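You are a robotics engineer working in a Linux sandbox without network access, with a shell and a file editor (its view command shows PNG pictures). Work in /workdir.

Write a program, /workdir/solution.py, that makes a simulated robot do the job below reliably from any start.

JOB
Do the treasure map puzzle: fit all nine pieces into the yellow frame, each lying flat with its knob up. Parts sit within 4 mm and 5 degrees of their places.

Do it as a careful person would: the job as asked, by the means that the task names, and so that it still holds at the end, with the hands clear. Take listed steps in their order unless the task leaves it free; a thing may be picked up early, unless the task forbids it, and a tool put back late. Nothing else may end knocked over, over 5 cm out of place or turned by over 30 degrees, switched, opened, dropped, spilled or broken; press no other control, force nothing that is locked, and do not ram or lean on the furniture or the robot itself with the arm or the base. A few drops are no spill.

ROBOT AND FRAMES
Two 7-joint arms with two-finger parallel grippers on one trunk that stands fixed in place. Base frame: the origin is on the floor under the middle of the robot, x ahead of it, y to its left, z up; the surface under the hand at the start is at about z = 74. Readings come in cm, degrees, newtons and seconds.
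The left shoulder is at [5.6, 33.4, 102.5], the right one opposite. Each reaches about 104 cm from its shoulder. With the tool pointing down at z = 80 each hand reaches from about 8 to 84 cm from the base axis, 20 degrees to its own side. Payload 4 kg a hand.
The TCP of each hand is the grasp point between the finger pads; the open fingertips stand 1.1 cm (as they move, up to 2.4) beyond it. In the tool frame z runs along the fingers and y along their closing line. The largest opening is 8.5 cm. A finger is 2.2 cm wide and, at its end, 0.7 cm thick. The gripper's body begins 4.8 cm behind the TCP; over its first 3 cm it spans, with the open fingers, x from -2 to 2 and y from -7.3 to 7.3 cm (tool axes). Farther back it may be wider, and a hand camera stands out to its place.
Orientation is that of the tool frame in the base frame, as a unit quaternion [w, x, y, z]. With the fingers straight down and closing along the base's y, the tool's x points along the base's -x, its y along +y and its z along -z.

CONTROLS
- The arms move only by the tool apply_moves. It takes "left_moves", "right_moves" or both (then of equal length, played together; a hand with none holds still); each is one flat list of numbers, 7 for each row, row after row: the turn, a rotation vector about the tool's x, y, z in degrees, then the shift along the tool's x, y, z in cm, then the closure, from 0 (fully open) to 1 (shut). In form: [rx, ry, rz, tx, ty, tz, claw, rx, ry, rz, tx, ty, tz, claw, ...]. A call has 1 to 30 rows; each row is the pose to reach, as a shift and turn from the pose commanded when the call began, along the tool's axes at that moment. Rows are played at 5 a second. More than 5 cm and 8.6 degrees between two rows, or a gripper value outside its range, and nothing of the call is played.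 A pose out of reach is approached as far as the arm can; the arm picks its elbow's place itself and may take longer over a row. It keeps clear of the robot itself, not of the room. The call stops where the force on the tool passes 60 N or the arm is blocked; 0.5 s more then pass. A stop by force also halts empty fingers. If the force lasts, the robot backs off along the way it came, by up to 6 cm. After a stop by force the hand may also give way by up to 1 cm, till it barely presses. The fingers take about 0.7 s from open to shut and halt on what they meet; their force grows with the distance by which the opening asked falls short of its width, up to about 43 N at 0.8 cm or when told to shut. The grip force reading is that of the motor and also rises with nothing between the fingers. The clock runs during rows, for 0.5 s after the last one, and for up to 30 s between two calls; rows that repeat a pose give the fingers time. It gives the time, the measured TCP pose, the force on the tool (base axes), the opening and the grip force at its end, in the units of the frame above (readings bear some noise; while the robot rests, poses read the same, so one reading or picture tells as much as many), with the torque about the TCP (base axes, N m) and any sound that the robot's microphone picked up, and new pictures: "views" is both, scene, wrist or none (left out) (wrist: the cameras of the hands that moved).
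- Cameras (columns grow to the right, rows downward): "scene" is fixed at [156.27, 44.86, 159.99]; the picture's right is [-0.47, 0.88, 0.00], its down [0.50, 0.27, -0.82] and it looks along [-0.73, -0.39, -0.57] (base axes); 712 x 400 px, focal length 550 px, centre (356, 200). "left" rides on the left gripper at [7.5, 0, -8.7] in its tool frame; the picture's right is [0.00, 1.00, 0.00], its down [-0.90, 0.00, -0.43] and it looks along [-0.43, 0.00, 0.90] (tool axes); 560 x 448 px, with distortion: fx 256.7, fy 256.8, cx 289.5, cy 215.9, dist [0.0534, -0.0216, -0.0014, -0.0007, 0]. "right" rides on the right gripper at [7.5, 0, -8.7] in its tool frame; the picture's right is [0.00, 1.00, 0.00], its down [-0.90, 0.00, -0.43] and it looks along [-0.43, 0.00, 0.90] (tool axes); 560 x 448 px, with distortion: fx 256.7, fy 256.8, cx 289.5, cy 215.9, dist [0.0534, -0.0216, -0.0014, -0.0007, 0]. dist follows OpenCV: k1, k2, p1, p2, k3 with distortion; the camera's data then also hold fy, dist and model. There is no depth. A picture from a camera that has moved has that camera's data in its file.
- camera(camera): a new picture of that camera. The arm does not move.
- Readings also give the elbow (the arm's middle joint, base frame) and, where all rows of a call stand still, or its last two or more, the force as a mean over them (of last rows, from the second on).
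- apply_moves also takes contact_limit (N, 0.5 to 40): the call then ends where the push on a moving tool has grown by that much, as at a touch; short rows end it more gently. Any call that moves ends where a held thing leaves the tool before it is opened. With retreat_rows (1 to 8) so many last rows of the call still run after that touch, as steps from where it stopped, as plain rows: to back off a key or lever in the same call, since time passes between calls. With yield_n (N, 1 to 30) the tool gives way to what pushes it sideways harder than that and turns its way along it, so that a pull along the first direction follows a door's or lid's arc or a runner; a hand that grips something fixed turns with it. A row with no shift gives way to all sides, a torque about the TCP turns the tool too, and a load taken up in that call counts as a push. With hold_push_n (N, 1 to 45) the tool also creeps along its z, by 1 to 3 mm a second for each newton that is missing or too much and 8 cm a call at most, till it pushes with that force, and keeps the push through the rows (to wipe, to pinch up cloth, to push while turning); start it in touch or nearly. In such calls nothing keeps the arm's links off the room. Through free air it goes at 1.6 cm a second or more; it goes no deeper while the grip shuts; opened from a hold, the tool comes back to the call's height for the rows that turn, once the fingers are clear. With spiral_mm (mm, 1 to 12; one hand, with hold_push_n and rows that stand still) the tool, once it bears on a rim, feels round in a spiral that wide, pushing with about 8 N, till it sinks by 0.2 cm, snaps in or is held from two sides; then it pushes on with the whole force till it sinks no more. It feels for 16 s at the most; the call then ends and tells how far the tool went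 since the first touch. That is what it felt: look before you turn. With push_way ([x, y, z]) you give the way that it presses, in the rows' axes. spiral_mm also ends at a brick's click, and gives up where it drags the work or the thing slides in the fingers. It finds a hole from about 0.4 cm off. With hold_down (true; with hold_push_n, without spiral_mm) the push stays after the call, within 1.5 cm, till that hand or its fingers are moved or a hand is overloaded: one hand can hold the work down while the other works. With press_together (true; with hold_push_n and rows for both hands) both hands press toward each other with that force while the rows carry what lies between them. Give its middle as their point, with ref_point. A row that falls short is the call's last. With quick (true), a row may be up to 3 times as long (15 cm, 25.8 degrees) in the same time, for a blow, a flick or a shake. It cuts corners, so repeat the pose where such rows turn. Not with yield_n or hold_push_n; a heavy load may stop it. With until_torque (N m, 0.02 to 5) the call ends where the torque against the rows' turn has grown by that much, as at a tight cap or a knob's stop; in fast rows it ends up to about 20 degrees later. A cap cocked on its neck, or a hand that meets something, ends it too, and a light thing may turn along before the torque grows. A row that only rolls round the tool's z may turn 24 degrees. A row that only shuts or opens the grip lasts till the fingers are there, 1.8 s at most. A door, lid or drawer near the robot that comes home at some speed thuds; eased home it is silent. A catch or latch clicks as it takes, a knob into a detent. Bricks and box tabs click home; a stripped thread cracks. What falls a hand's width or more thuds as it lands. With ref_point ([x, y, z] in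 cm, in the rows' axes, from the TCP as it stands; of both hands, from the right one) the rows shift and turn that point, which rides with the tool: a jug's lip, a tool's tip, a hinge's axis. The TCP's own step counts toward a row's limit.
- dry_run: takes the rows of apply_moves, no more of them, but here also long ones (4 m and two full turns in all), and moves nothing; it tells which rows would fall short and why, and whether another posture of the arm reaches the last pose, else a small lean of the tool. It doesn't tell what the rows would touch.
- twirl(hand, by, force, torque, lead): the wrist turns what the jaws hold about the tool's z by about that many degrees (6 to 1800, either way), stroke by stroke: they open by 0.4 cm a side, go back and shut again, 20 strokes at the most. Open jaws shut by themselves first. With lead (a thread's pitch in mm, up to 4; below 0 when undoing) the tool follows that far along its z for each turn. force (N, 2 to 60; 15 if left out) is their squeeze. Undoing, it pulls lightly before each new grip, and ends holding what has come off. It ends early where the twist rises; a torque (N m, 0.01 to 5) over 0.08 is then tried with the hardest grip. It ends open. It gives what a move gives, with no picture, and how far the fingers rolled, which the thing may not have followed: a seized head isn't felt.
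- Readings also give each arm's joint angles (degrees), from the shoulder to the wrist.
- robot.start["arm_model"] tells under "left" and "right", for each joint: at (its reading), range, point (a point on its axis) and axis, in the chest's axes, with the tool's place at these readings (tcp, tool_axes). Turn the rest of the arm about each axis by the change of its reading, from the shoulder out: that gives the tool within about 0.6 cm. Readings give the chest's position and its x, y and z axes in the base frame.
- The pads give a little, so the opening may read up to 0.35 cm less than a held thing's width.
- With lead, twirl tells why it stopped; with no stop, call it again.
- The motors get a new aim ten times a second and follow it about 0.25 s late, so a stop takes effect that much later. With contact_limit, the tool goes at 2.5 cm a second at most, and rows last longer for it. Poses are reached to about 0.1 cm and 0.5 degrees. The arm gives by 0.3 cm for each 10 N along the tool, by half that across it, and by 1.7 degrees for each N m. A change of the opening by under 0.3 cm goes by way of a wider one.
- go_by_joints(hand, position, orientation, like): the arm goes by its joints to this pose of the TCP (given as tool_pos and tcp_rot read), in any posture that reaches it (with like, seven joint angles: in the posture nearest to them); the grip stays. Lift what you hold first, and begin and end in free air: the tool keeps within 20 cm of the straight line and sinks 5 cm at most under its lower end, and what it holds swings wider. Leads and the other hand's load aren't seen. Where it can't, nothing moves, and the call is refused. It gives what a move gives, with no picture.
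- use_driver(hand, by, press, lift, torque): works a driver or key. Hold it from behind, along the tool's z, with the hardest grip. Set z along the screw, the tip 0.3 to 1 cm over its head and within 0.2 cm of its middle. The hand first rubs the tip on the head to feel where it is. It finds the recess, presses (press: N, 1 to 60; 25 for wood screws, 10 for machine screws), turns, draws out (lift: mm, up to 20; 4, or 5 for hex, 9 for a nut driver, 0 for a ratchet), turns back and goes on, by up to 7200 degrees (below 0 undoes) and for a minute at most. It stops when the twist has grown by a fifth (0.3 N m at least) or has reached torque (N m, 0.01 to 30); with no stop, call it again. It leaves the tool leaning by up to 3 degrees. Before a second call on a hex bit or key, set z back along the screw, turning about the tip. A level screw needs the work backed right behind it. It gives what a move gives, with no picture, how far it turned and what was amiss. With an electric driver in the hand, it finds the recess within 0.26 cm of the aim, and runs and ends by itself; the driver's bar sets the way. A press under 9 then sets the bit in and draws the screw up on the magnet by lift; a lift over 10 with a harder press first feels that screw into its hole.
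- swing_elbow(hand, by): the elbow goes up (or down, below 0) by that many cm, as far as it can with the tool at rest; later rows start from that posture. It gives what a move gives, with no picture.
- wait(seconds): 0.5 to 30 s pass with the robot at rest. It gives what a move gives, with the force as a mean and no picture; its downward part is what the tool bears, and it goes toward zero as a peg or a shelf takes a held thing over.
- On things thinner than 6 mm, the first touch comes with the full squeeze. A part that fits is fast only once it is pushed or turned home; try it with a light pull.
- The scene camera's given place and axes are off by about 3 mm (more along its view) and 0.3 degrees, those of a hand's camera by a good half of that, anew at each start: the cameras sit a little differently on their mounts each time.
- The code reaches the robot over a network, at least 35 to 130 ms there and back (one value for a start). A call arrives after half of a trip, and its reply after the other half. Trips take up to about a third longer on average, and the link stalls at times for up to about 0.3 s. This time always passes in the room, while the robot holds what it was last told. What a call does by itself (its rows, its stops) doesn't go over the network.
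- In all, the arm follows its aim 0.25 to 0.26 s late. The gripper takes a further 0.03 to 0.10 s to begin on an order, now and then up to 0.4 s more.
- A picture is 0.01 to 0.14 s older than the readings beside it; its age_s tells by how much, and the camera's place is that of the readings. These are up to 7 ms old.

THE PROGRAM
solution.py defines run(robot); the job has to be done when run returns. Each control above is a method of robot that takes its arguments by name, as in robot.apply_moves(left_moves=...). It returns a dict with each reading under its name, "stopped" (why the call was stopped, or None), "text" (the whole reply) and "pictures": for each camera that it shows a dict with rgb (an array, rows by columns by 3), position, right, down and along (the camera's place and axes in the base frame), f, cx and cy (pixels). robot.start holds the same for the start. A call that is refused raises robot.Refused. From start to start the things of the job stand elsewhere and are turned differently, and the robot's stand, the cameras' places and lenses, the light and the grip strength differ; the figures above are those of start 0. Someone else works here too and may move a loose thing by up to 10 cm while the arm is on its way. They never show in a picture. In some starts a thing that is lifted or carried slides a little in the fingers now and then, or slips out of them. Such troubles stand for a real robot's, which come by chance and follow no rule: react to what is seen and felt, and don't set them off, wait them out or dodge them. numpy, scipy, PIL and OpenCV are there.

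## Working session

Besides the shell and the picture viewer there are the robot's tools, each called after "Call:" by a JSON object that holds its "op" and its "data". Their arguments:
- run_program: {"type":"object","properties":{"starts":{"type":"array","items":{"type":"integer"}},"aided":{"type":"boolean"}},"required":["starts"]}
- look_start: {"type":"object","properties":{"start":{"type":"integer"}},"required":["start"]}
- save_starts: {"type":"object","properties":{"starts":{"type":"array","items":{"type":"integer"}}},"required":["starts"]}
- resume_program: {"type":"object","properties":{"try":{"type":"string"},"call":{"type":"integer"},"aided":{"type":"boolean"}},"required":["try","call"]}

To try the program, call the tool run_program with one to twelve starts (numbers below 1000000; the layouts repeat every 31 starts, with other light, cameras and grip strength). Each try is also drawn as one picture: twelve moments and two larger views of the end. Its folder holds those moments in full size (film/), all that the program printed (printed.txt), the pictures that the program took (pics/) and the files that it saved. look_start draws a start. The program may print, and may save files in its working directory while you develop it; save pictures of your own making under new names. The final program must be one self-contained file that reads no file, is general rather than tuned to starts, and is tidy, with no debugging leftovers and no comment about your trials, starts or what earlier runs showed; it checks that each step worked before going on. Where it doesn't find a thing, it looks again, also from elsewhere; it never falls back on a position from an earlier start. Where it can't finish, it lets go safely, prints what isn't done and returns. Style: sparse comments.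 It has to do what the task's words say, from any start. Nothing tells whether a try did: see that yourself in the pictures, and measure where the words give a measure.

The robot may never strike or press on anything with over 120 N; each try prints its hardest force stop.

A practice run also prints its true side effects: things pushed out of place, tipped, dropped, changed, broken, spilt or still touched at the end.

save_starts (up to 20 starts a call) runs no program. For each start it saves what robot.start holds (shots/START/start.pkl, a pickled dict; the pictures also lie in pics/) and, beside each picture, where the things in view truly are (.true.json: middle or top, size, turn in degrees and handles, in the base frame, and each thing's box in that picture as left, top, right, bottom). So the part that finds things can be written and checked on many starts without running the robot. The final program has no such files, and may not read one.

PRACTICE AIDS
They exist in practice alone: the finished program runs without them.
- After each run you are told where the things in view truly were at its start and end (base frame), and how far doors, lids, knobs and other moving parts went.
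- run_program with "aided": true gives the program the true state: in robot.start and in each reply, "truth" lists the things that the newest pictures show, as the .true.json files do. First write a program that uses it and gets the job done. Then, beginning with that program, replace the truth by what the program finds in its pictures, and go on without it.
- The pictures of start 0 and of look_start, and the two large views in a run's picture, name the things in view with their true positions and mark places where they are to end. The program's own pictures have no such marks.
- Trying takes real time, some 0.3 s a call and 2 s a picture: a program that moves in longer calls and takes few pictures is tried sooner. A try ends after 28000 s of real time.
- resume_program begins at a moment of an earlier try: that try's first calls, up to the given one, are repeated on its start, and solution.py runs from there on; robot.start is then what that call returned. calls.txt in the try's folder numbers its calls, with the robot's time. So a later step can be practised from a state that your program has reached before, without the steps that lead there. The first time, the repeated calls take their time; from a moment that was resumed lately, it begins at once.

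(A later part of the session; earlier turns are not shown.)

```bash
cd /workdir && cat build.sh && wc -l src/* solution.py && cat src/a_geom.py src/b_vision.py
```

```text
#!/bin/bash
cd /workdir
cat src/a_geom.py src/b_vision.py src/c_arm.py src/d_job.py > solution.py
[ -n "$1" ] && cat src/z_dev.py >> solution.py
[ -n "$2" ] && cat src/z_$2.py >> solution.py
python3 -c "exec(open('/workdir/solution.py').read())" && wc -l solution.py
   181 src/a_geom.py
   216 src/b_vision.py
   161 src/c_arm.py
   399 src/d_job.py
    90 src/z_dev.py
    22 src/z_drop.py
  1069 solution.py
  2138 total
"""Fits the nine knobbed pieces of the treasure map puzzle into the yellow frame.

Lengths are in cm, angles in degrees, poses are 4x4 matrices in the base frame.
"""
from collections import Counter, namedtuple
from contextlib import suppress
from functools import lru_cache
from itertools import product

import cv2
import numpy as np
from scipy.fft import irfft2, next_fast_len, rfft2
from scipy.ndimage import gaussian_filter1d
from scipy.spatial.transform import Rotation

# The puzzle's cut in the frame's axes: the corners of the 3 x 3 cells, and how far along each
# side its tab sits (the sign tells whether it bulges to the right or left, 0 is a plain side).
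CORNERS = np.array([
    [(-9.35, -7.08), (-3.42, -7.08), (3.02, -7.08), (9.35, -7.08)],
    [(-9.35, -2.31), (-3.03, -2.16), (2.74, -2.68), (9.35, -2.43)],
    [(-9.35, 2.41), (-2.94, 2.14), (2.87, 1.98), (9.35, 2.17)],
    [(-9.35, 7.08), (-3.10, 7.08), (2.70, 7.08), (9.35, 7.08)]])
TABS_ALONG_X = [[-0.504, -0.550, 0], [0.488, -0.523, 0.487], [-0.465, 0.542, -0.438], [0, 0, 0.502]]
TABS_ALONG_Y = [[0, 0.545, -0.570, -0.486], [0, -0.457, 0.502, 0], [0.469, 0.476, -0.525, 0]]
HALF_TAB = [(0.43, 0), (0.36, 0.26), (0.58, 0.56), (0.48, 0.92), (0, 1.10)]
HALF_BUMP = [(0.71, 0), (0.44, 0.44), (0, 0.63)]
FRAME_HALF = np.array([10.9, 8.6])
PLAY, BEVEL = 0.07, 0.012
THICKNESS, KNOB_HEIGHT, KNOB_RADIUS = 0.6, 1.9, 0.6
TABLE, TRAY_FLOOR, FRAME_FLOOR, FRAME_TOP = 74.0, 0.8, 0.72, 1.4
CELLS = list(product(range(3), range(3)))
UP = np.array([0.0, 0.0, 1.0])


class Setback(Exception):
    """A step did not work; the job may still go on."""


def turn(vector):
    return Rotation.from_rotvec(vector, degrees=True).as_matrix()


def turn_vector(matrix):
    return Rotation.from_matrix(matrix).as_rotvec(degrees=True)


def pose(position, axes=np.eye(3)):
    T = np.eye(4)
    T[:3, :3], T[:3, 3] = axes, position
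    return T


def nudge(T, change):
    """Shifts a pose by change[:3] and turns it about its own origin by change[3:]."""
    return pose(T[:3, 3] + change[:3], turn(change[3:]) @ T[:3, :3])


def difference(A, B):
    """The change that nudges B to A."""
    return np.r_[A[:3, 3] - B[:3, 3], turn_vector(A[:3, :3] @ B[:3, :3].T)]


def within(change, distance, angle):
    return np.linalg.norm(change[:3]) < distance and np.linalg.norm(change[3:]) < angle


def raised(T, height):
    return pose(T[:3, 3] + height * UP, T[:3, :3])


def transform(T, points):
    return points @ T[:3, :3].T + T[:3, 3]


def heading(T):
    return np.degrees(np.arctan2(-T[..., 0, 1], T[..., 1, 1]))


def slant(T):
    return np.degrees(np.arccos(min(1.0, abs(T[2, 2]))))


def wrap(angle):
    return (angle + 180) % 360 - 180


def unit(vectors):
    return vectors / np.linalg.norm(vectors, axis=-1, keepdims=True)


def apart(A, B):
    return np.linalg.norm(A[:2, 3] - B[:2, 3])


def at_height(points, z):
    return np.concatenate([points, np.full(points.shape[:-1] + (1,), z)], axis=-1)


def cut_line(a, b):
    """The cut from corner a to its neighbour b."""
    if a > b:
        return cut_line(b, a)[::-1]
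    along_x = a[0] == b[0]
    tab = (TABS_ALONG_X if along_x else TABS_ALONG_Y)[a[0]][a[1]]
    start, end = CORNERS[a], CORNERS[b]
    if not tab:
        return np.array([start, end])
    half = np.array(HALF_BUMP if a[0 if along_x else 1] in (0, 3) else HALF_TAB)
    profile = np.vstack([half * (-1, 1), half[-2::-1]])
    t = unit(end - start)
    axes = np.array([t, np.sign(tab) * np.array([t[1], -t[0]])])
    return np.vstack([start, start + abs(tab) * (end - start) + profile @ axes, end])


def ring(corners, inset):
    """The closed outline through these corners, counterclockwise, drawn in by inset."""
    points = np.vstack([cut_line(a, b)[:-1] for a, b in zip(corners, corners[1:] + corners[:1])])
    inward = unit(np.roll(points, -1, axis=0) - points) @ np.array([[0, 1], [-1, 0]])
    before = np.roll(inward, 1, axis=0)
    points = points + inset * (inward + before) / (1 + (inward * before).sum(1))[:, None]
    return np.vstack([points, points[:1]])


def edge_points(line, z, spacing, printed=False):
    """Rows of (point, normal to the line's right, whether it is a printed line)."""
    rows = []
    for a, b in zip(line, line[1:]):
        length, t = np.linalg.norm(b - a), unit(b - a)
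        count = max(1, round(length / spacing))
        for along in 0.06 + (np.arange(count) + 0.5) / count * (length - 0.12):
            rows.append([*(a + along * t), z, t[1], -t[0], 0, printed])
    return np.array(rows)


class Piece:
    """Its origin is the foot of the knob, which stands on the centroid."""
    grain, turn_step, tint = 0.2, 5, np.array([-1, 0.5, 0.5])

    def __init__(self, cell):
        j, i = self.cell = cell
        outline = ring([(j, i), (j, i + 1), (j + 1, i + 1), (j + 1, i)], PLAY + BEVEL)
        moments = cv2.moments(outline.astype(np.float32))
        knob = np.array([moments['m10'], moments['m01']]) / moments['m00']
        self.home = pose([*knob, FRAME_FLOOR + THICKNESS - FRAME_TOP])
        self.outline = outline - knob
        self.face = [self.outline]
        self.edges = edge_points(self.outline, 0, 0.14)

    @staticmethod
    def colour(rgb):
        """How much a pixel looks like the map's sea or grass."""
        cool = rgb[..., 1:].max(-1)
        return np.clip(((cool - rgb[..., 0]) / (cool + 10) - 0.15) / 0.2, 0, 1)


class Frame:
    """Its origin is its middle, level with its top; the lines of covered cells are left out."""
    grain, turn_step, tint = 0.3, 3, np.array([0.5, 0.5, -1])

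    def __init__(self, covered=()):
        border = ([(0, i) for i in range(3)] + [(j, 3) for j in range(3)]
                  + [(3, i) for i in (3, 2, 1)] + [(j, 0) for j in (3, 2, 1)])
        opening = ring(border, -PLAY)[::-1]
        self.outline = FRAME_HALF * np.array([(1, 1), (-1, 1), (-1, -1), (1, -1), (1, 1)])
        self.face = [self.outline, opening]
        edges = [edge_points(line, 0, 0.25) for line in self.face]
        for j, i in CELLS:
            for other, end in (((j - 1, i), (j, i + 1)), ((j, i - 1), (j + 1, i))):
                if min(other) >= 0 and other not in covered and (j, i) not in covered:
                    edges.append(edge_points(cut_line((j, i), end), -THICKNESS, 0.25, True))
        self.edges = np.vstack(edges)

    @staticmethod
    def colour(rgb):
        """How yellow a pixel is."""
        return np.clip(((rgb[..., :2].min(-1) - rgb[..., 2]) / (rgb[..., 0] + 10) - 0.25) / 0.15, 0, 1)


PIECES = [Piece(cell) for cell in CELLS]
EMPTY_FRAME = Frame()



Trace = namedtuple('Trace', 'points pixels across found seen')
Match = namedtuple('Match', 'shape pose quality')
CAMERA_IN_TOOL = pose([7.5, 0, -8.7], turn([0, -25.5, 0]) @ turn([0, 0, 90]))


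def fingertip(opening):
    """How far the fingertips stand beyond the TCP."""
    return np.sqrt(5.7 ** 2 - (opening / 2 - 0.55) ** 2) - 3.3


def ranked(matches):
    return sorted(matches, key=lambda match: -match.quality)


def best_of(matches):
    return ranked(matches)[0]


def solve(misfit, change, leeway, tolerance):
    """Least squares on pixel misfits that shrugs off outliers and keeps the change near its leeway."""
    prior = np.diag(10 / np.square(np.maximum(leeway, 1e-4)))
    residual = misfit(change)
    slopes = np.column_stack([(misfit(change + step) - residual) / 0.01 for step in np.eye(len(change)) * 0.01])
    delta = np.zeros(len(change))
    for _ in range(8):
        weighted = slopes.T / (1 + ((residual + slopes @ delta) / tolerance) ** 2) ** 2
        delta = -np.linalg.solve(weighted @ slopes + prior, weighted @ residual + prior @ change)
    return change + delta


def grid(steps, grain):
    ticks = np.arange(-steps, steps + 1) * grain
    return np.dstack(np.meshgrid(ticks, ticks))


def stamp_radius(shape):
    return int(np.linalg.norm(shape.outline, axis=1).max() / shape.grain) + 2


@lru_cache(maxsize=None)
def stamp(shape, yaw):
    """A shape turned by yaw, as edge directions and face, for matching against a flattened picture."""
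    middle, axes = stamp_radius(shape), turn(yaw * UP)[:2, :2]
    image = np.zeros((2 * middle + 1, 2 * middle + 1, 3), np.float32)
    edges = shape.edges[shape.edges[:, 6] == 0]
    columns, rows = np.round(edges[:, :2] @ axes.T / shape.grain + middle).astype(int).T
    nx, ny = axes @ edges[:, 3:5].T
    np.add.at(image, (rows, columns), np.column_stack([nx * nx - ny * ny, 2 * nx * ny, 0 * nx]) / len(edges))
    face = np.zeros(image.shape[:2], np.float32)
    cv2.fillPoly(face, [np.round(line @ axes.T / shape.grain + middle).astype(np.int32) for line in shape.face], 1)
    image[..., 2] = 0.3 * face / face.sum()
    return image


@lru_cache(maxsize=72)
def spectrum(shape, yaw, size):
    return rfft2(stamp(shape, yaw).transpose(2, 0, 1), (size, size)).conj()


class View:
    """A picture with its camera; mount is the camera's true pose in its stated one."""

    def __init__(self, picture, mount=np.eye(4), opening=None):
        self.rgb = picture['rgb'].astype(np.float32)
        self.smooth = cv2.GaussianBlur(self.rgb, (0, 0), 0.8)
        axes = np.column_stack([picture['right'], picture['down'], picture['along']])
        self.stated = pose(picture['position'], axes)
        self.camera = self.stated @ mount
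        self.focal = np.array([picture['f'], picture.get('fy', picture['f'])])
        self.centre = np.array([picture['cx'], picture['cy']])
        self.distortion = picture.get('dist', np.zeros(5))
        self.free = np.zeros(self.rgb.shape[:2], np.float32)
        self.free[4:-4, 4:-4] = 1
        if opening is not None:
            self.hide_gripper(opening)

    def hide(self, points):
        """Leaves out the part of the picture that these points span."""
        cv2.fillConvexPoly(self.free, cv2.convexHull(self.project(points).astype(np.int32)), 0)

    def hide_gripper(self, opening):
        tool = self.camera @ np.linalg.inv(CAMERA_IN_TOOL)
        inner, tip = opening / 2 - 0.08, fingertip(opening)
        slices = [(1.1, inner, inner + 0.8, tip + 0.05), (1.1, inner, inner + 1.5, tip - 2.0),
                  (1.2, inner, inner + 1.7, tip - 3.7), (1.4, inner - 0.2, inner + 3.8, tip - 4.4),
                  (1.5, inner / 2, 5.3 + inner / 2, -4.6), (2.4, 0, 7.3, -4.8), (3.7, 0, 7.3, -7.5)]
        for side, pair in product((-1, 1), zip(slices, slices[1:])):
            corners = [(sign * x, side * y, z) for x, *ys, z in pair for y in ys for sign in (-1, 1)]
            self.hide(transform(tool, np.array(corners)))

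    def project(self, points, camera=None):
        camera = self.camera if camera is None else camera
        local = (points - camera[:3, 3]) @ camera[:3, :3]
        depth = np.maximum(local[..., 2], 0.01)
        x, y = np.clip(local[..., 0] / depth, -1.8, 1.8), np.clip(local[..., 1] / depth, -1.5, 1.5)
        k1, k2, p1, p2, k3 = self.distortion
        r = np.minimum(x * x + y * y, 2.5)
        gain = 1 + r * (k1 + r * (k2 + r * k3))
        bent = np.stack([x * gain + 2 * p1 * x * y + p2 * (r + 2 * x * x),
                         y * gain + p1 * (r + 2 * y * y) + 2 * p2 * x * y], axis=-1)
        return bent * self.focal + self.centre

    @staticmethod
    def sample(image, pixels):
        return cv2.remap(image, pixels.astype(np.float32), None, cv2.INTER_LINEAR)

    def flatten(self, plane, steps, grain):
        """The picture as it lies in a square of the plane, and where that is in plain view."""
        pixels = self.project(transform(plane, at_height(grid(steps, grain), 0)))
        return self.sample(self.smooth, pixels), self.sample(self.free, pixels) > 0.99

    def onto(self, plane, points):
        """Where the lines of sight through the points meet the plane, in its axes."""
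        eye, points = (transform(np.linalg.inv(plane), p) for p in (self.camera[:3, 3], points))
        return (eye + (points - eye) * eye[2] / (eye[2] - points[..., 2:]))[..., :2]

    def scan(self, shape, plane, radius, count, skip=()):
        """Rough poses of a shape lying in the plane within radius of its origin, best first."""
        steps = round(radius / shape.grain)
        rgb, free = self.flatten(plane, steps + stamp_radius(shape), shape.grain)
        shade = np.log(rgb + 20)
        gx, gy = cv2.Sobel(shade, -1, 1, 0), cv2.Sobel(shade, -1, 0, 1)
        edge = np.array([(gx * gx - gy * gy).sum(2), (2 * gx * gy).sum(2)])
        field = np.array([*edge / (np.hypot(*edge) + 0.4), shape.colour(rgb)]) * cv2.erode(free.astype(np.uint8), None)
        size, span = next_fast_len(len(rgb), True), 2 * steps + 1
        waves, yaws = rfft2(field, (size, size)), np.arange(0, 360, shape.turn_step)
        scores = np.array([irfft2((waves * spectrum(shape, yaw, size)).sum(0), (size, size))[:span, :span] for yaw in yaws])
        places, hits = grid(steps, shape.grain), []
        for T in skip:
            scores[:, np.linalg.norm(places - self.onto(plane, T[:3, 3]), axis=2) < 1.5] = -1
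        for _ in range(count):
            k, row, column = np.unravel_index(scores.argmax(), scores.shape)
            hits.append(Match(shape, plane @ pose([*places[row, column], 0], turn(yaws[k] * UP)), scores[k, row, column]))
            scores[abs(wrap(yaws - yaws[k])) < 25, max(0, row - 8):row + 9, max(0, column - 8):column + 9] = -1
        return hits

    def trace(self, shape, T, reach):
        """Looks for each edge point of the shape within reach pixels of where T puts it."""
        points, normals, printed = shape.edges[:, :3], shape.edges[:, 3:6], shape.edges[:, 6] > 0
        pixels = self.project(transform(T, points))
        along = unit(self.project(transform(T, points + 0.05 * np.cross(UP, normals))) - pixels + 1e-9)
        across = along @ np.array([[0, 1], [-1, 0]])
        steps = np.arange(-reach - 2, reach + 2.1, 0.25)
        lines = pixels[:, None] + across[:, None] * steps[:, None]
        seen = self.sample(self.free, lines[:, [len(steps) // 2 + k for k in (-8, 0, 8)]]).min(1) > 0.99
        profile = sum(self.sample(self.rgb, lines + k * along[:, None]) for k in (-0.8, 0, 0.8)) / 3
        slope = gaussian_filter1d(profile, 2.5, axis=1, order=1) * 4
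        # Beyond a top edge comes a darker, wood-coloured wall wherever the camera can see that wall.
        wall = ((self.project(transform(T, points - THICKNESS * UP)) - pixels) * across).sum(1) > 1
        strength = np.linalg.norm(slope, axis=2) * np.where(slope.sum(2) < 0, 1, 0.6 * ~wall[:, None])
        strength = 0.3 * strength + np.maximum(-slope @ shape.tint, 0)
        strength[printed] = gaussian_filter1d(profile[printed].sum(2), 4, axis=1, order=2) * 16
        if isinstance(shape, Piece):
            for height in np.linspace(0.3, KNOB_HEIGHT, 5):
                sight = self.onto(T @ pose(height * UP), transform(T, points))
                seen &= np.linalg.norm(sight, axis=1) > KNOB_RADIUS + 0.15
        peak = (strength >= np.roll(strength, 1, 1)) & (strength > np.roll(strength, -1, 1))
        merit = strength * peak * (abs(steps) <= reach) * np.exp(-(steps / reach) ** 2)
        best, rows = merit.argmax(1), np.arange(len(points))
        found = seen & (merit[rows, best] > 0) & (strength[rows, best] > 0.025 * profile.max((1, 2)) + 1)
        return Trace(points[found], lines[rows, best][found], across[found], found, seen)

    def misfit(self, trace, T, camera=None):
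        return ((self.project(transform(T, trace.points), camera) - trace.pixels) * trace.across).sum(1)

    def agreement(self, shape, trace, T):
        """The share of the edges in view that lie where T puts them, in the worse of the two directions."""
        tolerance = max(0.6, 0.045 * self.focal[0] / abs(self.camera[2, 3] - T[2, 3]))
        agrees = np.zeros(len(shape.edges))
        agrees[trace.found] = np.exp(-0.5 * (self.misfit(trace, T) / tolerance) ** 2)
        return min(agrees @ facing / max(trace.seen @ facing, 15) for facing in shape.edges[:, 3:5].T ** 2)

    def coloured(self, shape, T):
        """The share of the shape's face that has its colours."""
        rgb, free = self.flatten(T, stamp_radius(shape), shape.grain)
        face = (stamp(shape, 0)[..., 2] > 0) & free
        return shape.colour(rgb[face]).sum() / max(face.sum(), 100)

    def knobbed(self, T):
        """Whether the picture is brown where a piece at T has its knob."""
        points = np.vstack([at_height(grid(1, 0.2), z) for z in np.linspace(0.7, KNOB_HEIGHT, 4)])
        red, green, blue = np.median(self.sample(self.rgb, self.project(transform(T, points))), axis=(0, 1))
        return red > green and red > 1.1 * blue


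def fit(views, shape, start, leeway, reaches=(5, 3, 2), doubt=0):
    """Lays the shape's edges on those in the views. leeway tells how far start may be off:
    sideways, in height, in slant and in yaw. doubt is taken off the quality."""
    def misfit(change):
        T = nudge(start, change)
        return np.concatenate([view.misfit(trace, T) for view, trace in zip(views, traces)])

    change, T = np.zeros(6), start
    for reach in reaches:
        traces = [view.trace(shape, T, reach) for view in views]
        change = solve(misfit, change, np.repeat(leeway, (2, 1, 2, 1)), reach / 4)
        T = nudge(start, change)
    return Match(shape, T, np.mean([view.agreement(shape, trace, T) for view, trace in zip(views, traces)]) - doubt)


def calibrate(views, shape, frame):
    """The camera's mount and the frame's pose that best explain several views of the frame."""
    def misfit(change):
        mount, T = nudge(np.eye(4), change[:6]), nudge(frame, change[6:])
        return np.concatenate([view.misfit(trace, T, view.stated @ mount) for view, trace in zip(views, traces)])

    change, leeway = np.zeros(12), np.array([0.3, 0.3, 0.6, 0.3, 0.3, 0.3, 1, 1, 0, 0, 0, 3])
    for reach in (9, 6, 3, 2, 2):
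        traces = [view.trace(shape, nudge(frame, change[6:]), reach) for view in views]
        change = solve(misfit, change, leeway, reach / 4)
        mount = nudge(np.eye(4), change[:6])
        for view in views:
            view.camera = view.stated @ mount
    return mount, nudge(frame, change[6:])
```

```bash
cd /workdir && cat src/c_arm.py
```

```text
OPEN, AJAR, SHUT = 0.0, 0.62, 1.0
TOOL_LENGTH, LONGEST_STRETCH, WIDEST_TWIST = 31.0, 70.5, 140
TRAVEL_HEIGHT = TABLE + 13
TIP_CLEARANCE, TOUCH_GAP = 0.35, 0.11


def hand_axes(yaw, tilt):
    """Fingers down; a tilt of 25 makes the hand's camera look straight down."""
    return turn(yaw * UP) @ turn([0, tilt, 0]) @ np.diag([-1.0, 1.0, -1.0])


def knob_grip(yaw, tilt):
    """The tool's pose in a piece's axes, with the pads on the knob and the tips clear of the face."""
    axes, middle = hand_axes(yaw, tilt), 1.2
    beyond = (middle - TIP_CLEARANCE - 1.1 * abs(axes[2, 0])) / abs(axes[2, 2])
    return pose(middle * UP + axes[:, 2] * (beyond - fingertip(2 * KNOB_RADIUS)), axes)


GRIP_ANGLES = np.array(list(product(range(0, 360, 5), range(0, 31, 5))))
GRIPS = np.array([knob_grip(*angles) for angles in GRIP_ANGLES])
GRIP_COSTS = ((GRIP_ANGLES[:, 1] - 20) / 10) ** 2


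class Arm:
    def __init__(self, robot, side):
        self.robot, self.side, self.sign = robot, side, 1 if side == 'left' else -1
        self.shoulder = np.array([5.6, 33.4 * self.sign, 102.5])
        self.mount, self.calibrated = np.eye(4), False
        self.claw, self.parked = OPEN, False
        self.held = None
        self.read(robot.start)
        self.aim = self.tool

    def read(self, reply):
        w, x, y, z = reply[self.side + '_tcp_rot']
        self.tool = pose(reply[self.side + '_tool_pos'], Rotation.from_quat([x, y, z, w]).as_matrix())
        self.opening = reply[self.side + '_grip_width']
        self.joints = reply[self.side + '_joint angles']
        self.reply = reply

    def holding(self):
        return self.held is not None and self.opening >= KNOB_RADIUS

    def view(self):
        if self.side not in (self.reply.get('pictures') or {}):
            self.read(self.robot.camera(camera=self.side))
        return View(self.reply['pictures'][self.side], self.mount, self.opening)

    def tips_over(self, T):
        """How high the lower edge of the fingertips is over the plane of T."""
        edge = np.array([-1.1, 0, fingertip(self.opening) + TOUCH_GAP])
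        return transform(np.linalg.inv(T) @ self.tool, edge)[2]

    def bearing(self, T):
        return np.degrees(np.arctan2(T[..., 1, 3] - self.shoulder[1], T[..., 0, 3] - self.shoulder[0]))

    def twist(self, T):
        """About how far the wrist is turned from the middle of its range at this pose."""
        return wrap(heading(T) - self.bearing(T) - 180)

    def stretch(self, T):
        return np.linalg.norm(T[..., :3, 3] - TOOL_LENGTH * T[..., :3, 2] - self.shoulder, axis=-1)

    def strain(self, T):
        """How awkward poses are; infinite where they are out of reach."""
        stretch, twist = self.stretch(T), self.twist(T)
        reachable = (stretch <= LONGEST_STRETCH) & (abs(twist) <= WIDEST_TWIST)
        return np.where(reachable, ((stretch - 55) / 14) ** 4 + (twist / 110) ** 4, np.inf)

    def play(self, poses, **options):
        """Plays poses as rows and tells whether the tool got to the last one without a stop."""
        rows = []
        for T in poses:
            step = np.linalg.inv(self.aim) @ T
            rows += [*turn_vector(step[:3, :3]), *step[:3, 3], self.claw]
        self.read(self.robot.apply_moves(**{self.side + '_moves': [float(x) for x in rows]}, **options))
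        self.parked = False
        # Rows count from the commanded pose, which gives way to the measured one at a stop.
        error = difference(self.tool, poses[-1])
        steady = not self.reply['stopped'] and 'hold_push_n' not in options and within(error, 0.35, 1.2)
        self.aim = nudge(poses[-1], 0.3 * error) if steady else self.tool
        if self.held and not self.holding():
            raise Setback('the piece slipped out of the fingers')
        return not self.reply['stopped'] and within(error, 0.6, 1.5)

    def path(self, goals, step):
        """Straight lines through the goals, turning the way that the wrist has room for."""
        poses, start = [], self.aim
        wrist = -self.sign * self.joints[6]
        twist = wrist + wrap(self.twist(start) - wrist)
        for goal in goals:
            spin = self.twist(goal) - twist + self.bearing(goal) - self.bearing(start)
            change = difference(pose(goal[:3, 3], turn(-spin * UP) @ goal[:3, :3]), start)
            count = int(max(np.linalg.norm(change[:3]) / step, np.hypot(spin, np.linalg.norm(change[3:])) / 7)) + 1
            poses += [nudge(nudge(start, change * share), np.r_[0, 0, 0, 0, 0, spin * share])
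                      for share in np.arange(1, count + 1) / count]
            start, twist = goal, self.twist(goal)
        return poses

    def move(self, *goals, step=3.0, look=False, **options):
        """Goes through the goals and tells whether it got to the last one without a stop."""
        poses = self.path(goals, step)
        for first in range(0, len(poses), 21):
            part = poses[first:first + 21]
            views = 'wrist' if look and first + 21 >= len(poses) else 'none'
            if not self.play(part + 2 * part[-1:], views=views, **options):
                return False
        return True

    def reach(self, *goals, look=False):
        if not (self.move(*goals, look=look) or self.move(goals[-1], look=look)):
            raise Setback('the %s hand did not get where it should' % self.side)

    def travel(self, goal, claw, look=False):
        """Takes the empty hand to goal, over the things on the table."""
        self.claw = claw
        if apart(self.aim, goal) < 8:
            return self.reach(goal, look=look)
        self.reach(*[raised(T, max(0, TRAVEL_HEIGHT - T[2, 3])) for T in (self.aim, goal)], goal, look=look)

    def lower(self, goal, step=0.3):
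        """Goes gently towards goal and tells whether it touched something on the way."""
        self.move(goal, step=step, contact_limit=3)
        return bool(self.reply['stopped'])

    def press(self, poses, force):
        """Plays poses while pushing straight down."""
        self.play(poses, hold_push_n=force, push_way=[float(x) for x in -self.aim[2, :3]])

    def grip(self, claw):
        self.claw = claw
        self.play(3 * [self.aim])

    def survey(self, place, distance=26, twist=0):
        """A view of this place from above, or from as near as the arm gets."""
        target = pose([*place, TABLE + FRAME_TOP])
        axes = hand_axes(self.bearing(target) + 180 + twist, 22)
        T = pose(target[:3, 3] - axes @ transform(CAMERA_IN_TOOL, distance * np.array([0, -0.2, 1])), axes)
        while self.stretch(T) > LONGEST_STRETCH:
            T[:2, 3] -= unit(T[:2, 3] - self.shoulder[:2])
        self.travel(T, OPEN, look=True)
        return self.view()

    def park(self):
        if not self.parked:
            T = pose([42, 54 * self.sign, 100])
            self.travel(pose(T[:3, 3], hand_axes(self.bearing(T) + 180 + self.twist(self.aim), 0)), OPEN)
            self.parked = True

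    def untangle(self):
        """A shoulder that is bent over backwards has little room to turn; this brings it round."""
        if self.joints[1] < 0:
            self.park()
            x, y, z, w = Rotation.from_matrix(self.aim[:3, :3]).as_quat().tolist()
            like = [0, 20, 0, 90, 0, 70, -self.sign * float(self.twist(self.aim))]
            with suppress(self.robot.Refused):
                self.read(self.robot.go_by_joints(
                    hand=self.side, position=self.aim[:3, 3].tolist(), orientation=[w, x, y, z], like=like))
            self.aim = self.tool
```

```bash
cd /workdir && sed -n 1,330p src/d_job.py
```

```text
Hold = namedtuple('Hold', 'piece pose origin')
Plan = namedtuple('Plan', 'cost piece arm grip goal')
ON_TABLE, ON_TRAY, ON_FRAME = (TABLE + floor + THICKNESS for floor in (0, TRAY_FLOOR, FRAME_TOP))
CARRY_HEIGHT = ON_TRAY + 4.0
PEEK, HOVER = 4.5, 1.05
MOST_TRIES, MOST_SETBACKS = 8, 30
SEARCH_PATTERN = [(0, -30), (0, 30), (0, 0), (-3, 48), (-3, -48), (12, -20), (12, 20), (-12, -20), (-12, 20)]
# The ways in which a piece can lie: flat, or with one side propped up.
LIES = [pose(2.7 * np.sin(np.radians(lean)) * UP, turn(lean * turn(angle * UP)[0]))
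        for lean, step in ((0, 360), (12, 60), (22, 45), (31, 36)) for angle in range(0, 360, step)]


def level(position, yaw, height):
    return pose([*position[:2], height], turn(yaw * UP))


def name(piece):
    return 'the piece of row %d, column %d' % (3 - piece.cell[0], piece.cell[1] + 1)


def best_lie(view, hit):
    """A piece lies as the scan took it to, unless a slant explains the picture much better."""
    return best_of([fit([view], hit.shape, hit.pose, (0.3, 0.5, 0.3, 4), (6, 4, 2)),
                    fit([view], hit.shape, hit.pose, (0.5, 1, 12, 5), (8, 5, 3, 2, 2), doubt=0.15)])


def best_hold(view, piece, expected, closing_line):
    """A piece sits in the fingers as it was taken, unless a slide explains the picture much better."""
    matches = [fit([view], piece, expected, (0.2, 0.06, 0.7, 2))]
    for yaw, drop, pitch in product(range(-32, 33, 8), (0, 0.4, 0.8), (0, -10, 10)):
        start = nudge(expected, np.r_[-drop * UP, yaw * UP + pitch * closing_line])
        lean, doubt = (6, 0.22) if pitch else (0.7, 0.1)
        matches.append(fit([view], piece, start, (0.6, 0.15, lean, 5), (12, 8, 5, 3, 2), doubt))
    return best_of(matches)


class Job:
    def __init__(self, robot):
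        self.robot = robot
        self.arms = [Arm(robot, 'right'), Arm(robot, 'left')]
        self.frame = None
        self.loose, self.seated = {}, set()
        self.tries = Counter()
        self.lead = None

    def slot(self, piece):
        return self.frame @ piece.home

    def board(self):
        return Frame([piece.cell for piece in self.seated])

    def over_frame(self, T):
        return (abs(transform(np.linalg.inv(self.frame), T[:3, 3])[:2]) < FRAME_HALF + 2).all()

    def missing(self):
        return [piece for piece in PIECES if piece not in self.seated and piece not in self.loose]

    def due(self):
        return [piece for piece in self.loose if self.tries[piece] < MOST_TRIES]

    def nearest(self, place):
        return self.arms[int(place[1] > 0)]

    def use(self, arm):
        for other in self.arms:
            if other is not arm:
                other.park()
        self.arm = arm
        arm.untangle()
        if self.frame is not None and not arm.calibrated:
            self.calibrate()

    def calibrate(self):
        views = [self.arm.survey(self.frame[:2, 3], *way) for way in ((23, 60), (29, 0), (23, -60))]
        mount, frame = calibrate(views, self.board(), self.frame)
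        if min(fit([view], self.board(), frame, (0.1, 0.1, 0.2, 0.3)).quality for view in views) < 0.5:
            raise Setback('the views of the frame do not agree')
        self.frame, self.arm.mount, self.arm.calibrated = frame, mount, True

    def find_frame(self):
        if self.frame is not None and self.track_frame(self.arm.survey(self.frame[:2, 3])):
            return
        self.frame = None
        scene = View(self.robot.camera(camera='scene')['pictures']['scene'])
        hits = scene.scan(EMPTY_FRAME, pose([60, 0, TABLE + FRAME_TOP]), 40, count=4)
        for place in [hit.pose[:2, 3] for hit in hits] + list(product([60], (0, -25, 25))):
            self.use(self.nearest(place))
            view = self.arm.survey(place)
            if self.note_frame(self.frame_matches(view, pose([*place, TABLE + FRAME_TOP]), 180)):
                return
        raise Setback('the frame was not found')

    def frame_matches(self, view, plane, most_turn):
        hits = view.scan(EMPTY_FRAME, plane, 14, count=6)
        return [fit([view], self.board(), hit.pose, (0.5, 0.3, 0.5, 3), (12, 8, 5, 3, 2))
                for hit in hits if abs(wrap(heading(hit.pose) - heading(plane))) <= most_turn]

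    def note_frame(self, matches):
        best = best_of(matches)
        if best.quality > 0.5:
            self.frame = level(best.pose[:2, 3], heading(best.pose), TABLE + FRAME_TOP)
        return best.quality > 0.5

    def track_frame(self, view):
        """Brings the frame's pose up to date and tells whether the view shows it."""
        matches = [fit([view], self.board(), self.frame, (0.4, 0.2, 0.5, 1), reaches)
                   for reaches in ((5, 3, 2), (12, 8, 5, 3, 2))]
        if best_of(matches).quality < 0.75:
            matches += self.frame_matches(view, self.frame, 60)
        return self.note_frame(matches)

    def is_piece(self, view, match):
        """Glare can wash the colours out, but on the frame only they tell a piece from its printed outline."""
        piece, T, quality = match
        if quality < 0.5 or not view.knobbed(T):
            return False
        return view.coloured(piece, T) > 0.15 or (quality > 0.7 and not self.over_frame(T))

    def recognise(self, view, planes, radius, shapes=None):
        """Notes the loose pieces that the view shows within radius of the planes' origins."""
        shapes = shapes or [piece for piece in PIECES if piece not in self.seated]
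        taken = {piece: self.loose[piece] for piece in self.loose if piece not in shapes}
        taken.update({piece: self.slot(piece) for piece in self.seated})
        hits = ranked(hit for shape, plane in product(shapes, planes)
                      for hit in view.scan(shape, plane, radius, 3, taken.values()))
        for match in ranked(best_lie(view, hit) for hit in hits[:60] if hit.quality > 0.35):
            piece, T = match.shape, match.pose
            vacant = piece not in taken and all(apart(T, other) > 1.5 for other in taken.values())
            if vacant and self.is_piece(view, match):
                self.loose = {other: place for other, place in self.loose.items() if apart(T, place) > 1.5}
                self.loose[piece] = taken[piece] = T

    def look_round(self, place, twist, for_strays):
        if not self.missing():
            return
        self.use(self.nearest(place))
        view = self.arm.survey(place, twist=twist)
        self.recognise(view, [pose([*place, ON_TRAY])], 20)
        if self.missing():
            self.recognise(view, [pose([*place, z]) for z in (ON_TABLE, ON_FRAME)], 20, self.missing())
        strays = [piece for piece in self.missing() if self.tries[piece]]
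        if strays and for_strays:
            spots = [spot for spot in grid(3, 4).reshape(-1, 2) if np.linalg.norm(spot) < 13]
            planes = [pose([*place + spot, ON_TRAY + 0.3]) @ lie for spot in spots for lie in LIES[7:]]
            self.recognise(view, planes, 2.2, strays)

    def search(self):
        """Looks for the pieces whose place is not known, first round the place where one was lost."""
        for twist in (0, 60, -60) if self.lead is not None else ():
            self.look_round(self.lead, twist, True)
        for twist, offset in product((0, 50), SEARCH_PATTERN):
            self.look_round(self.frame[:2, 3] + offset, twist, twist > 0)
        self.lead = None

    def examine(self, piece):
        """Views from three sides tell how high and how slanted a piece lies, which one view does not."""
        place = self.loose[piece][:2, 3]
        self.use(self.nearest(place))
        views = [self.arm.survey(place + offset, 20) for offset in ((-4, 0), (3, 6), (3, -6))]
        planes = [pose([*place, z]) @ lie for z in (ON_TABLE, ON_TRAY, ON_FRAME) for lie in LIES]
        hits = ranked(view.scan(piece, plane, 2.2, 1)[0] for view in views for plane in planes)
        _, T, quality = best_of(fit(views, piece, hit.pose, (1, 1, 8, 5), (12, 8, 5, 3, 2, 2)) for hit in hits[:40])
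        if quality > 0.4:
            self.loose[piece] = T if slant(T) > 3 else level(T[:2, 3], heading(T), T[2, 3])

    def best_plan(self, piece, start, goal):
        """The easiest way from start to goal in one grip; a new try prefers another side of the knob."""
        tries, takes, plans = self.tries[piece], start @ GRIPS, []
        novelty = 2 * min(tries, 1) * (1 + np.cos(np.radians(GRIP_ANGLES[:, 0] + 140 * tries)))
        lopsided = (takes[:, 2, 1] / 0.25) ** 2 + (np.maximum(takes[:, 2, 2] + 0.86, 0) / 0.05) ** 2
        for arm in self.arms:
            costs = GRIP_COSTS + novelty + lopsided + arm.strain(takes) + arm.strain(goal @ GRIPS)
            plans.append(Plan(costs.min() + 2 * (arm is not self.arm), piece, arm, GRIPS[costs.argmin()], goal))
        return min(plans, key=lambda plan: plan.cost)

    def next_plan(self):
        """Strays first, then from the middle outwards, so that no piece has to go between two others."""
        pieces = [piece for piece in self.due() if self.tries[piece] or self.over_frame(self.loose[piece])]
        plans = [self.best_plan(piece, self.loose[piece], self.slot(piece)) for piece in pieces or self.due()]
        plans = [plan for plan in plans if np.isfinite(plan.cost)
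                 and all(apart(T, plan.goal) > 7 for piece, T in self.loose.items() if piece is not plan.piece)]
        if not plans:
            return self.plan_stopover(min(pieces or self.due(), key=lambda piece: self.tries[piece]))
        return min(plans, key=lambda plan: (-plan.piece.cell.count(1), plan.cost))

    def bare_spots(self, place):
        """Spots on a tray near this place that have room for a piece."""
        self.use(self.nearest(place))
        rgb, free = self.arm.survey(place).flatten(pose([*place, TABLE + TRAY_FLOOR]), 80, 0.25)
        maroon = free & (rgb[..., 0] > 1.2 * rgb[..., 1:].max(-1)) & (rgb[..., 2] > 0.75 * rgb[..., 1])
        bare = np.pad(cv2.medianBlur(maroon.astype(np.uint8), 5), 1)
        room = 0.25 * cv2.distanceTransform(bare, cv2.DIST_L2, 5)
        return place - 20 + 2 * np.argwhere(room[1::8, 1::8].T > 5.2)

    def plan_stopover(self, piece):
        """Takes the piece to a bare spot from which one grip gets it to its slot."""
        self.tries[piece] += 1
        start, slot = self.loose[piece], self.slot(piece)
        for offset in sorted((-30, 30), key=lambda y: abs(self.frame[1, 3] + y - start[1, 3])):
            plans = []
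            for spot, yaw in product(self.bare_spots(self.frame[:2, 3] + (0, offset)), range(0, 360, 30)):
                stop = level(spot, yaw, ON_TRAY)
                plan = self.best_plan(piece, start, stop)
                plans.append(plan._replace(cost=plan.cost + self.best_plan(piece, stop, slot).cost))
            best = min(plans, key=lambda plan: plan.cost, default=None)
            if best and np.isfinite(best.cost):
                return best
        raise Setback('there is no way to bring %s to its slot' % name(piece))

    def pick(self, piece, grip):
        arm, expected = self.arm, self.loose.pop(piece)
        self.lead = expected[:2, 3]
        arm.travel(expected @ raised(grip, PEEK), AJAR, look=True)
        view = arm.view()
        self.recognise(view, [expected], 1.6)
        seen = self.loose.get(piece)
        if seen is None or not within(difference(seen, expected), 2, 12):
            raise Setback('%s does not lie as it did' % name(piece))
        del self.loose[piece]
        # The fingertips feel for the face, which tells its height better than the picture does.
        if not arm.lower(seen @ raised(grip, -1.6), step=0.4) or arm.tips_over(seen) > 1:
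            raise Setback('the fingers did not come down beside the knob')
        seen = fit([view], piece, seen @ pose(arm.tips_over(seen) * UP), (0.3, 0, 0.1, 2)).pose
        arm.reach(seen @ grip)
        arm.grip(SHUT)
        if abs(arm.opening - 2 * KNOB_RADIUS) > 0.35:
            raise Setback('the fingers missed the knob')
        arm.held = Hold(piece, np.linalg.inv(arm.tool) @ seen, seen)

    def tool_for(self, T):
        return T @ np.linalg.inv(self.arm.held.pose)

    def carried(self):
        return self.arm.tool @ self.arm.held.pose

    def carry(self, goal, look=False):
        """Lifts the held piece just clear of the other knobs and takes it over goal."""
        arm = self.arm
        height = max(CARRY_HEIGHT, arm.held.origin[2, 3] + 2.5)
        T = self.carried()
        if T[2, 3] < height - 0.3:
            arm.reach(raised(arm.aim, height - T[2, 3]), self.tool_for(level(T[:2, 3], heading(T), height)))
        arm.reach(self.tool_for(raised(goal, height - goal[2, 3])), look=look)

    def sight(self):
        """Measures how the piece sits in the fingers and where the frame lies, in one picture."""
        arm, view, piece = self.arm, self.arm.view(), self.arm.held.piece
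        match = best_hold(view, piece, self.carried(), arm.tool[:3, 1])
        if match.quality < 0.3:
            raise Setback('%s cannot be made out in the fingers' % name(piece))
        arm.held = arm.held._replace(pose=np.linalg.inv(arm.tool) @ match.pose)
        view.hide(transform(match.pose, np.vstack([at_height(1.04 * piece.outline, z) for z in (0, -THICKNESS)])))
        if not self.track_frame(view):
            raise Setback('the frame does not lie as it did')

    def line_up(self, piece):
        """Brings the held piece to just over its slot."""
        for _ in range(3):
            self.carry(self.slot(piece), look=True)
            self.sight()
            if apart(self.carried(), self.slot(piece)) < 1:
                self.arm.move(self.tool_for(raised(self.slot(piece), HOVER)), step=0.5, contact_limit=5, look=True)
                self.sight()
                hover = self.tool_for(raised(self.slot(piece), HOVER))
                error = difference(hover, self.arm.aim)
                if within(error, 0.1, 1) or within(error, 1, 25) and self.arm.move(hover, step=0.3, contact_limit=5):
                    return hover
        raise Setback('%s cannot be lined up with its slot' % name(piece))

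    def wiggle(self, piece, radius):
        """Feels for the slot in one light circle."""
        middle = raised(self.slot(piece), self.carried()[2, 3] - self.slot(piece)[2, 3])
        circle = [radius * np.r_[np.cos(a), np.sin(a), 0, 0, 0, 7 * np.sin(3 * a)] for a in np.linspace(0, 2 * np.pi, 13)]
        self.arm.press([self.tool_for(nudge(middle, change)) for change in circle + 2 * [np.zeros(6)]], 2)

    def seat(self, piece):
        """Lowers the held piece and tells whether it got down to the frame's floor, or sank after catching."""
        self.arm.lower(raised(self.line_up(piece), -HOVER - 0.7))
        floor = max(self.slot(piece)[2, 3] + 0.25, self.carried()[2, 3] - 0.4)
        for radius in (0.12, 0.2, 0.3):
            if self.carried()[2, 3] > floor:
                self.wiggle(piece, radius)
        return self.carried()[2, 3] <= floor

    def insert(self, piece):
        arm = self.arm
        if not self.seat(piece):
            self.seat(piece)
        self.release()
        # Patting the face presses it home and tells whether it lies level with the rest.
        arm.lower(raised(arm.aim, -1.8))
        flush = arm.tips_over(self.slot(piece)) < 0.2
        arm.reach(raised(arm.aim, PEEK), look=True)
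        view = arm.view()
        self.seated.add(piece)
        if not (self.track_frame(view) and flush and self.sits(view, piece)):
            self.seated.remove(piece)
            raise Setback('%s did not go in' % name(piece))

    def sits(self, view, piece):
        match = fit([view], piece, self.slot(piece), (0.3, 0.1, 0.3, 3))
        return match.quality > 0.45 and within(difference(match.pose, self.slot(piece)), 0.35, 4)

    def release(self):
        self.lead = self.arm.tool[:2, 3]
        self.arm.held = None
        self.arm.grip(AJAR)

    def lay_down(self, goal):
        piece = self.arm.held.piece
        self.carry(goal)
        self.arm.lower(self.tool_for(raised(goal, -0.8)), step=0.4)
        self.release()
        self.loose[piece] = goal
        self.arm.reach(raised(self.arm.aim, PEEK))

    def transfer(self, plan):
        self.use(plan.arm)
        self.tries[plan.piece] += 1
        self.pick(plan.piece, plan.grip)
        if apart(plan.goal, self.slot(plan.piece)) < 2:
            self.insert(plan.piece)
        else:
            self.lay_down(plan.goal)
        self.lead = None

    def inspect(self):
```

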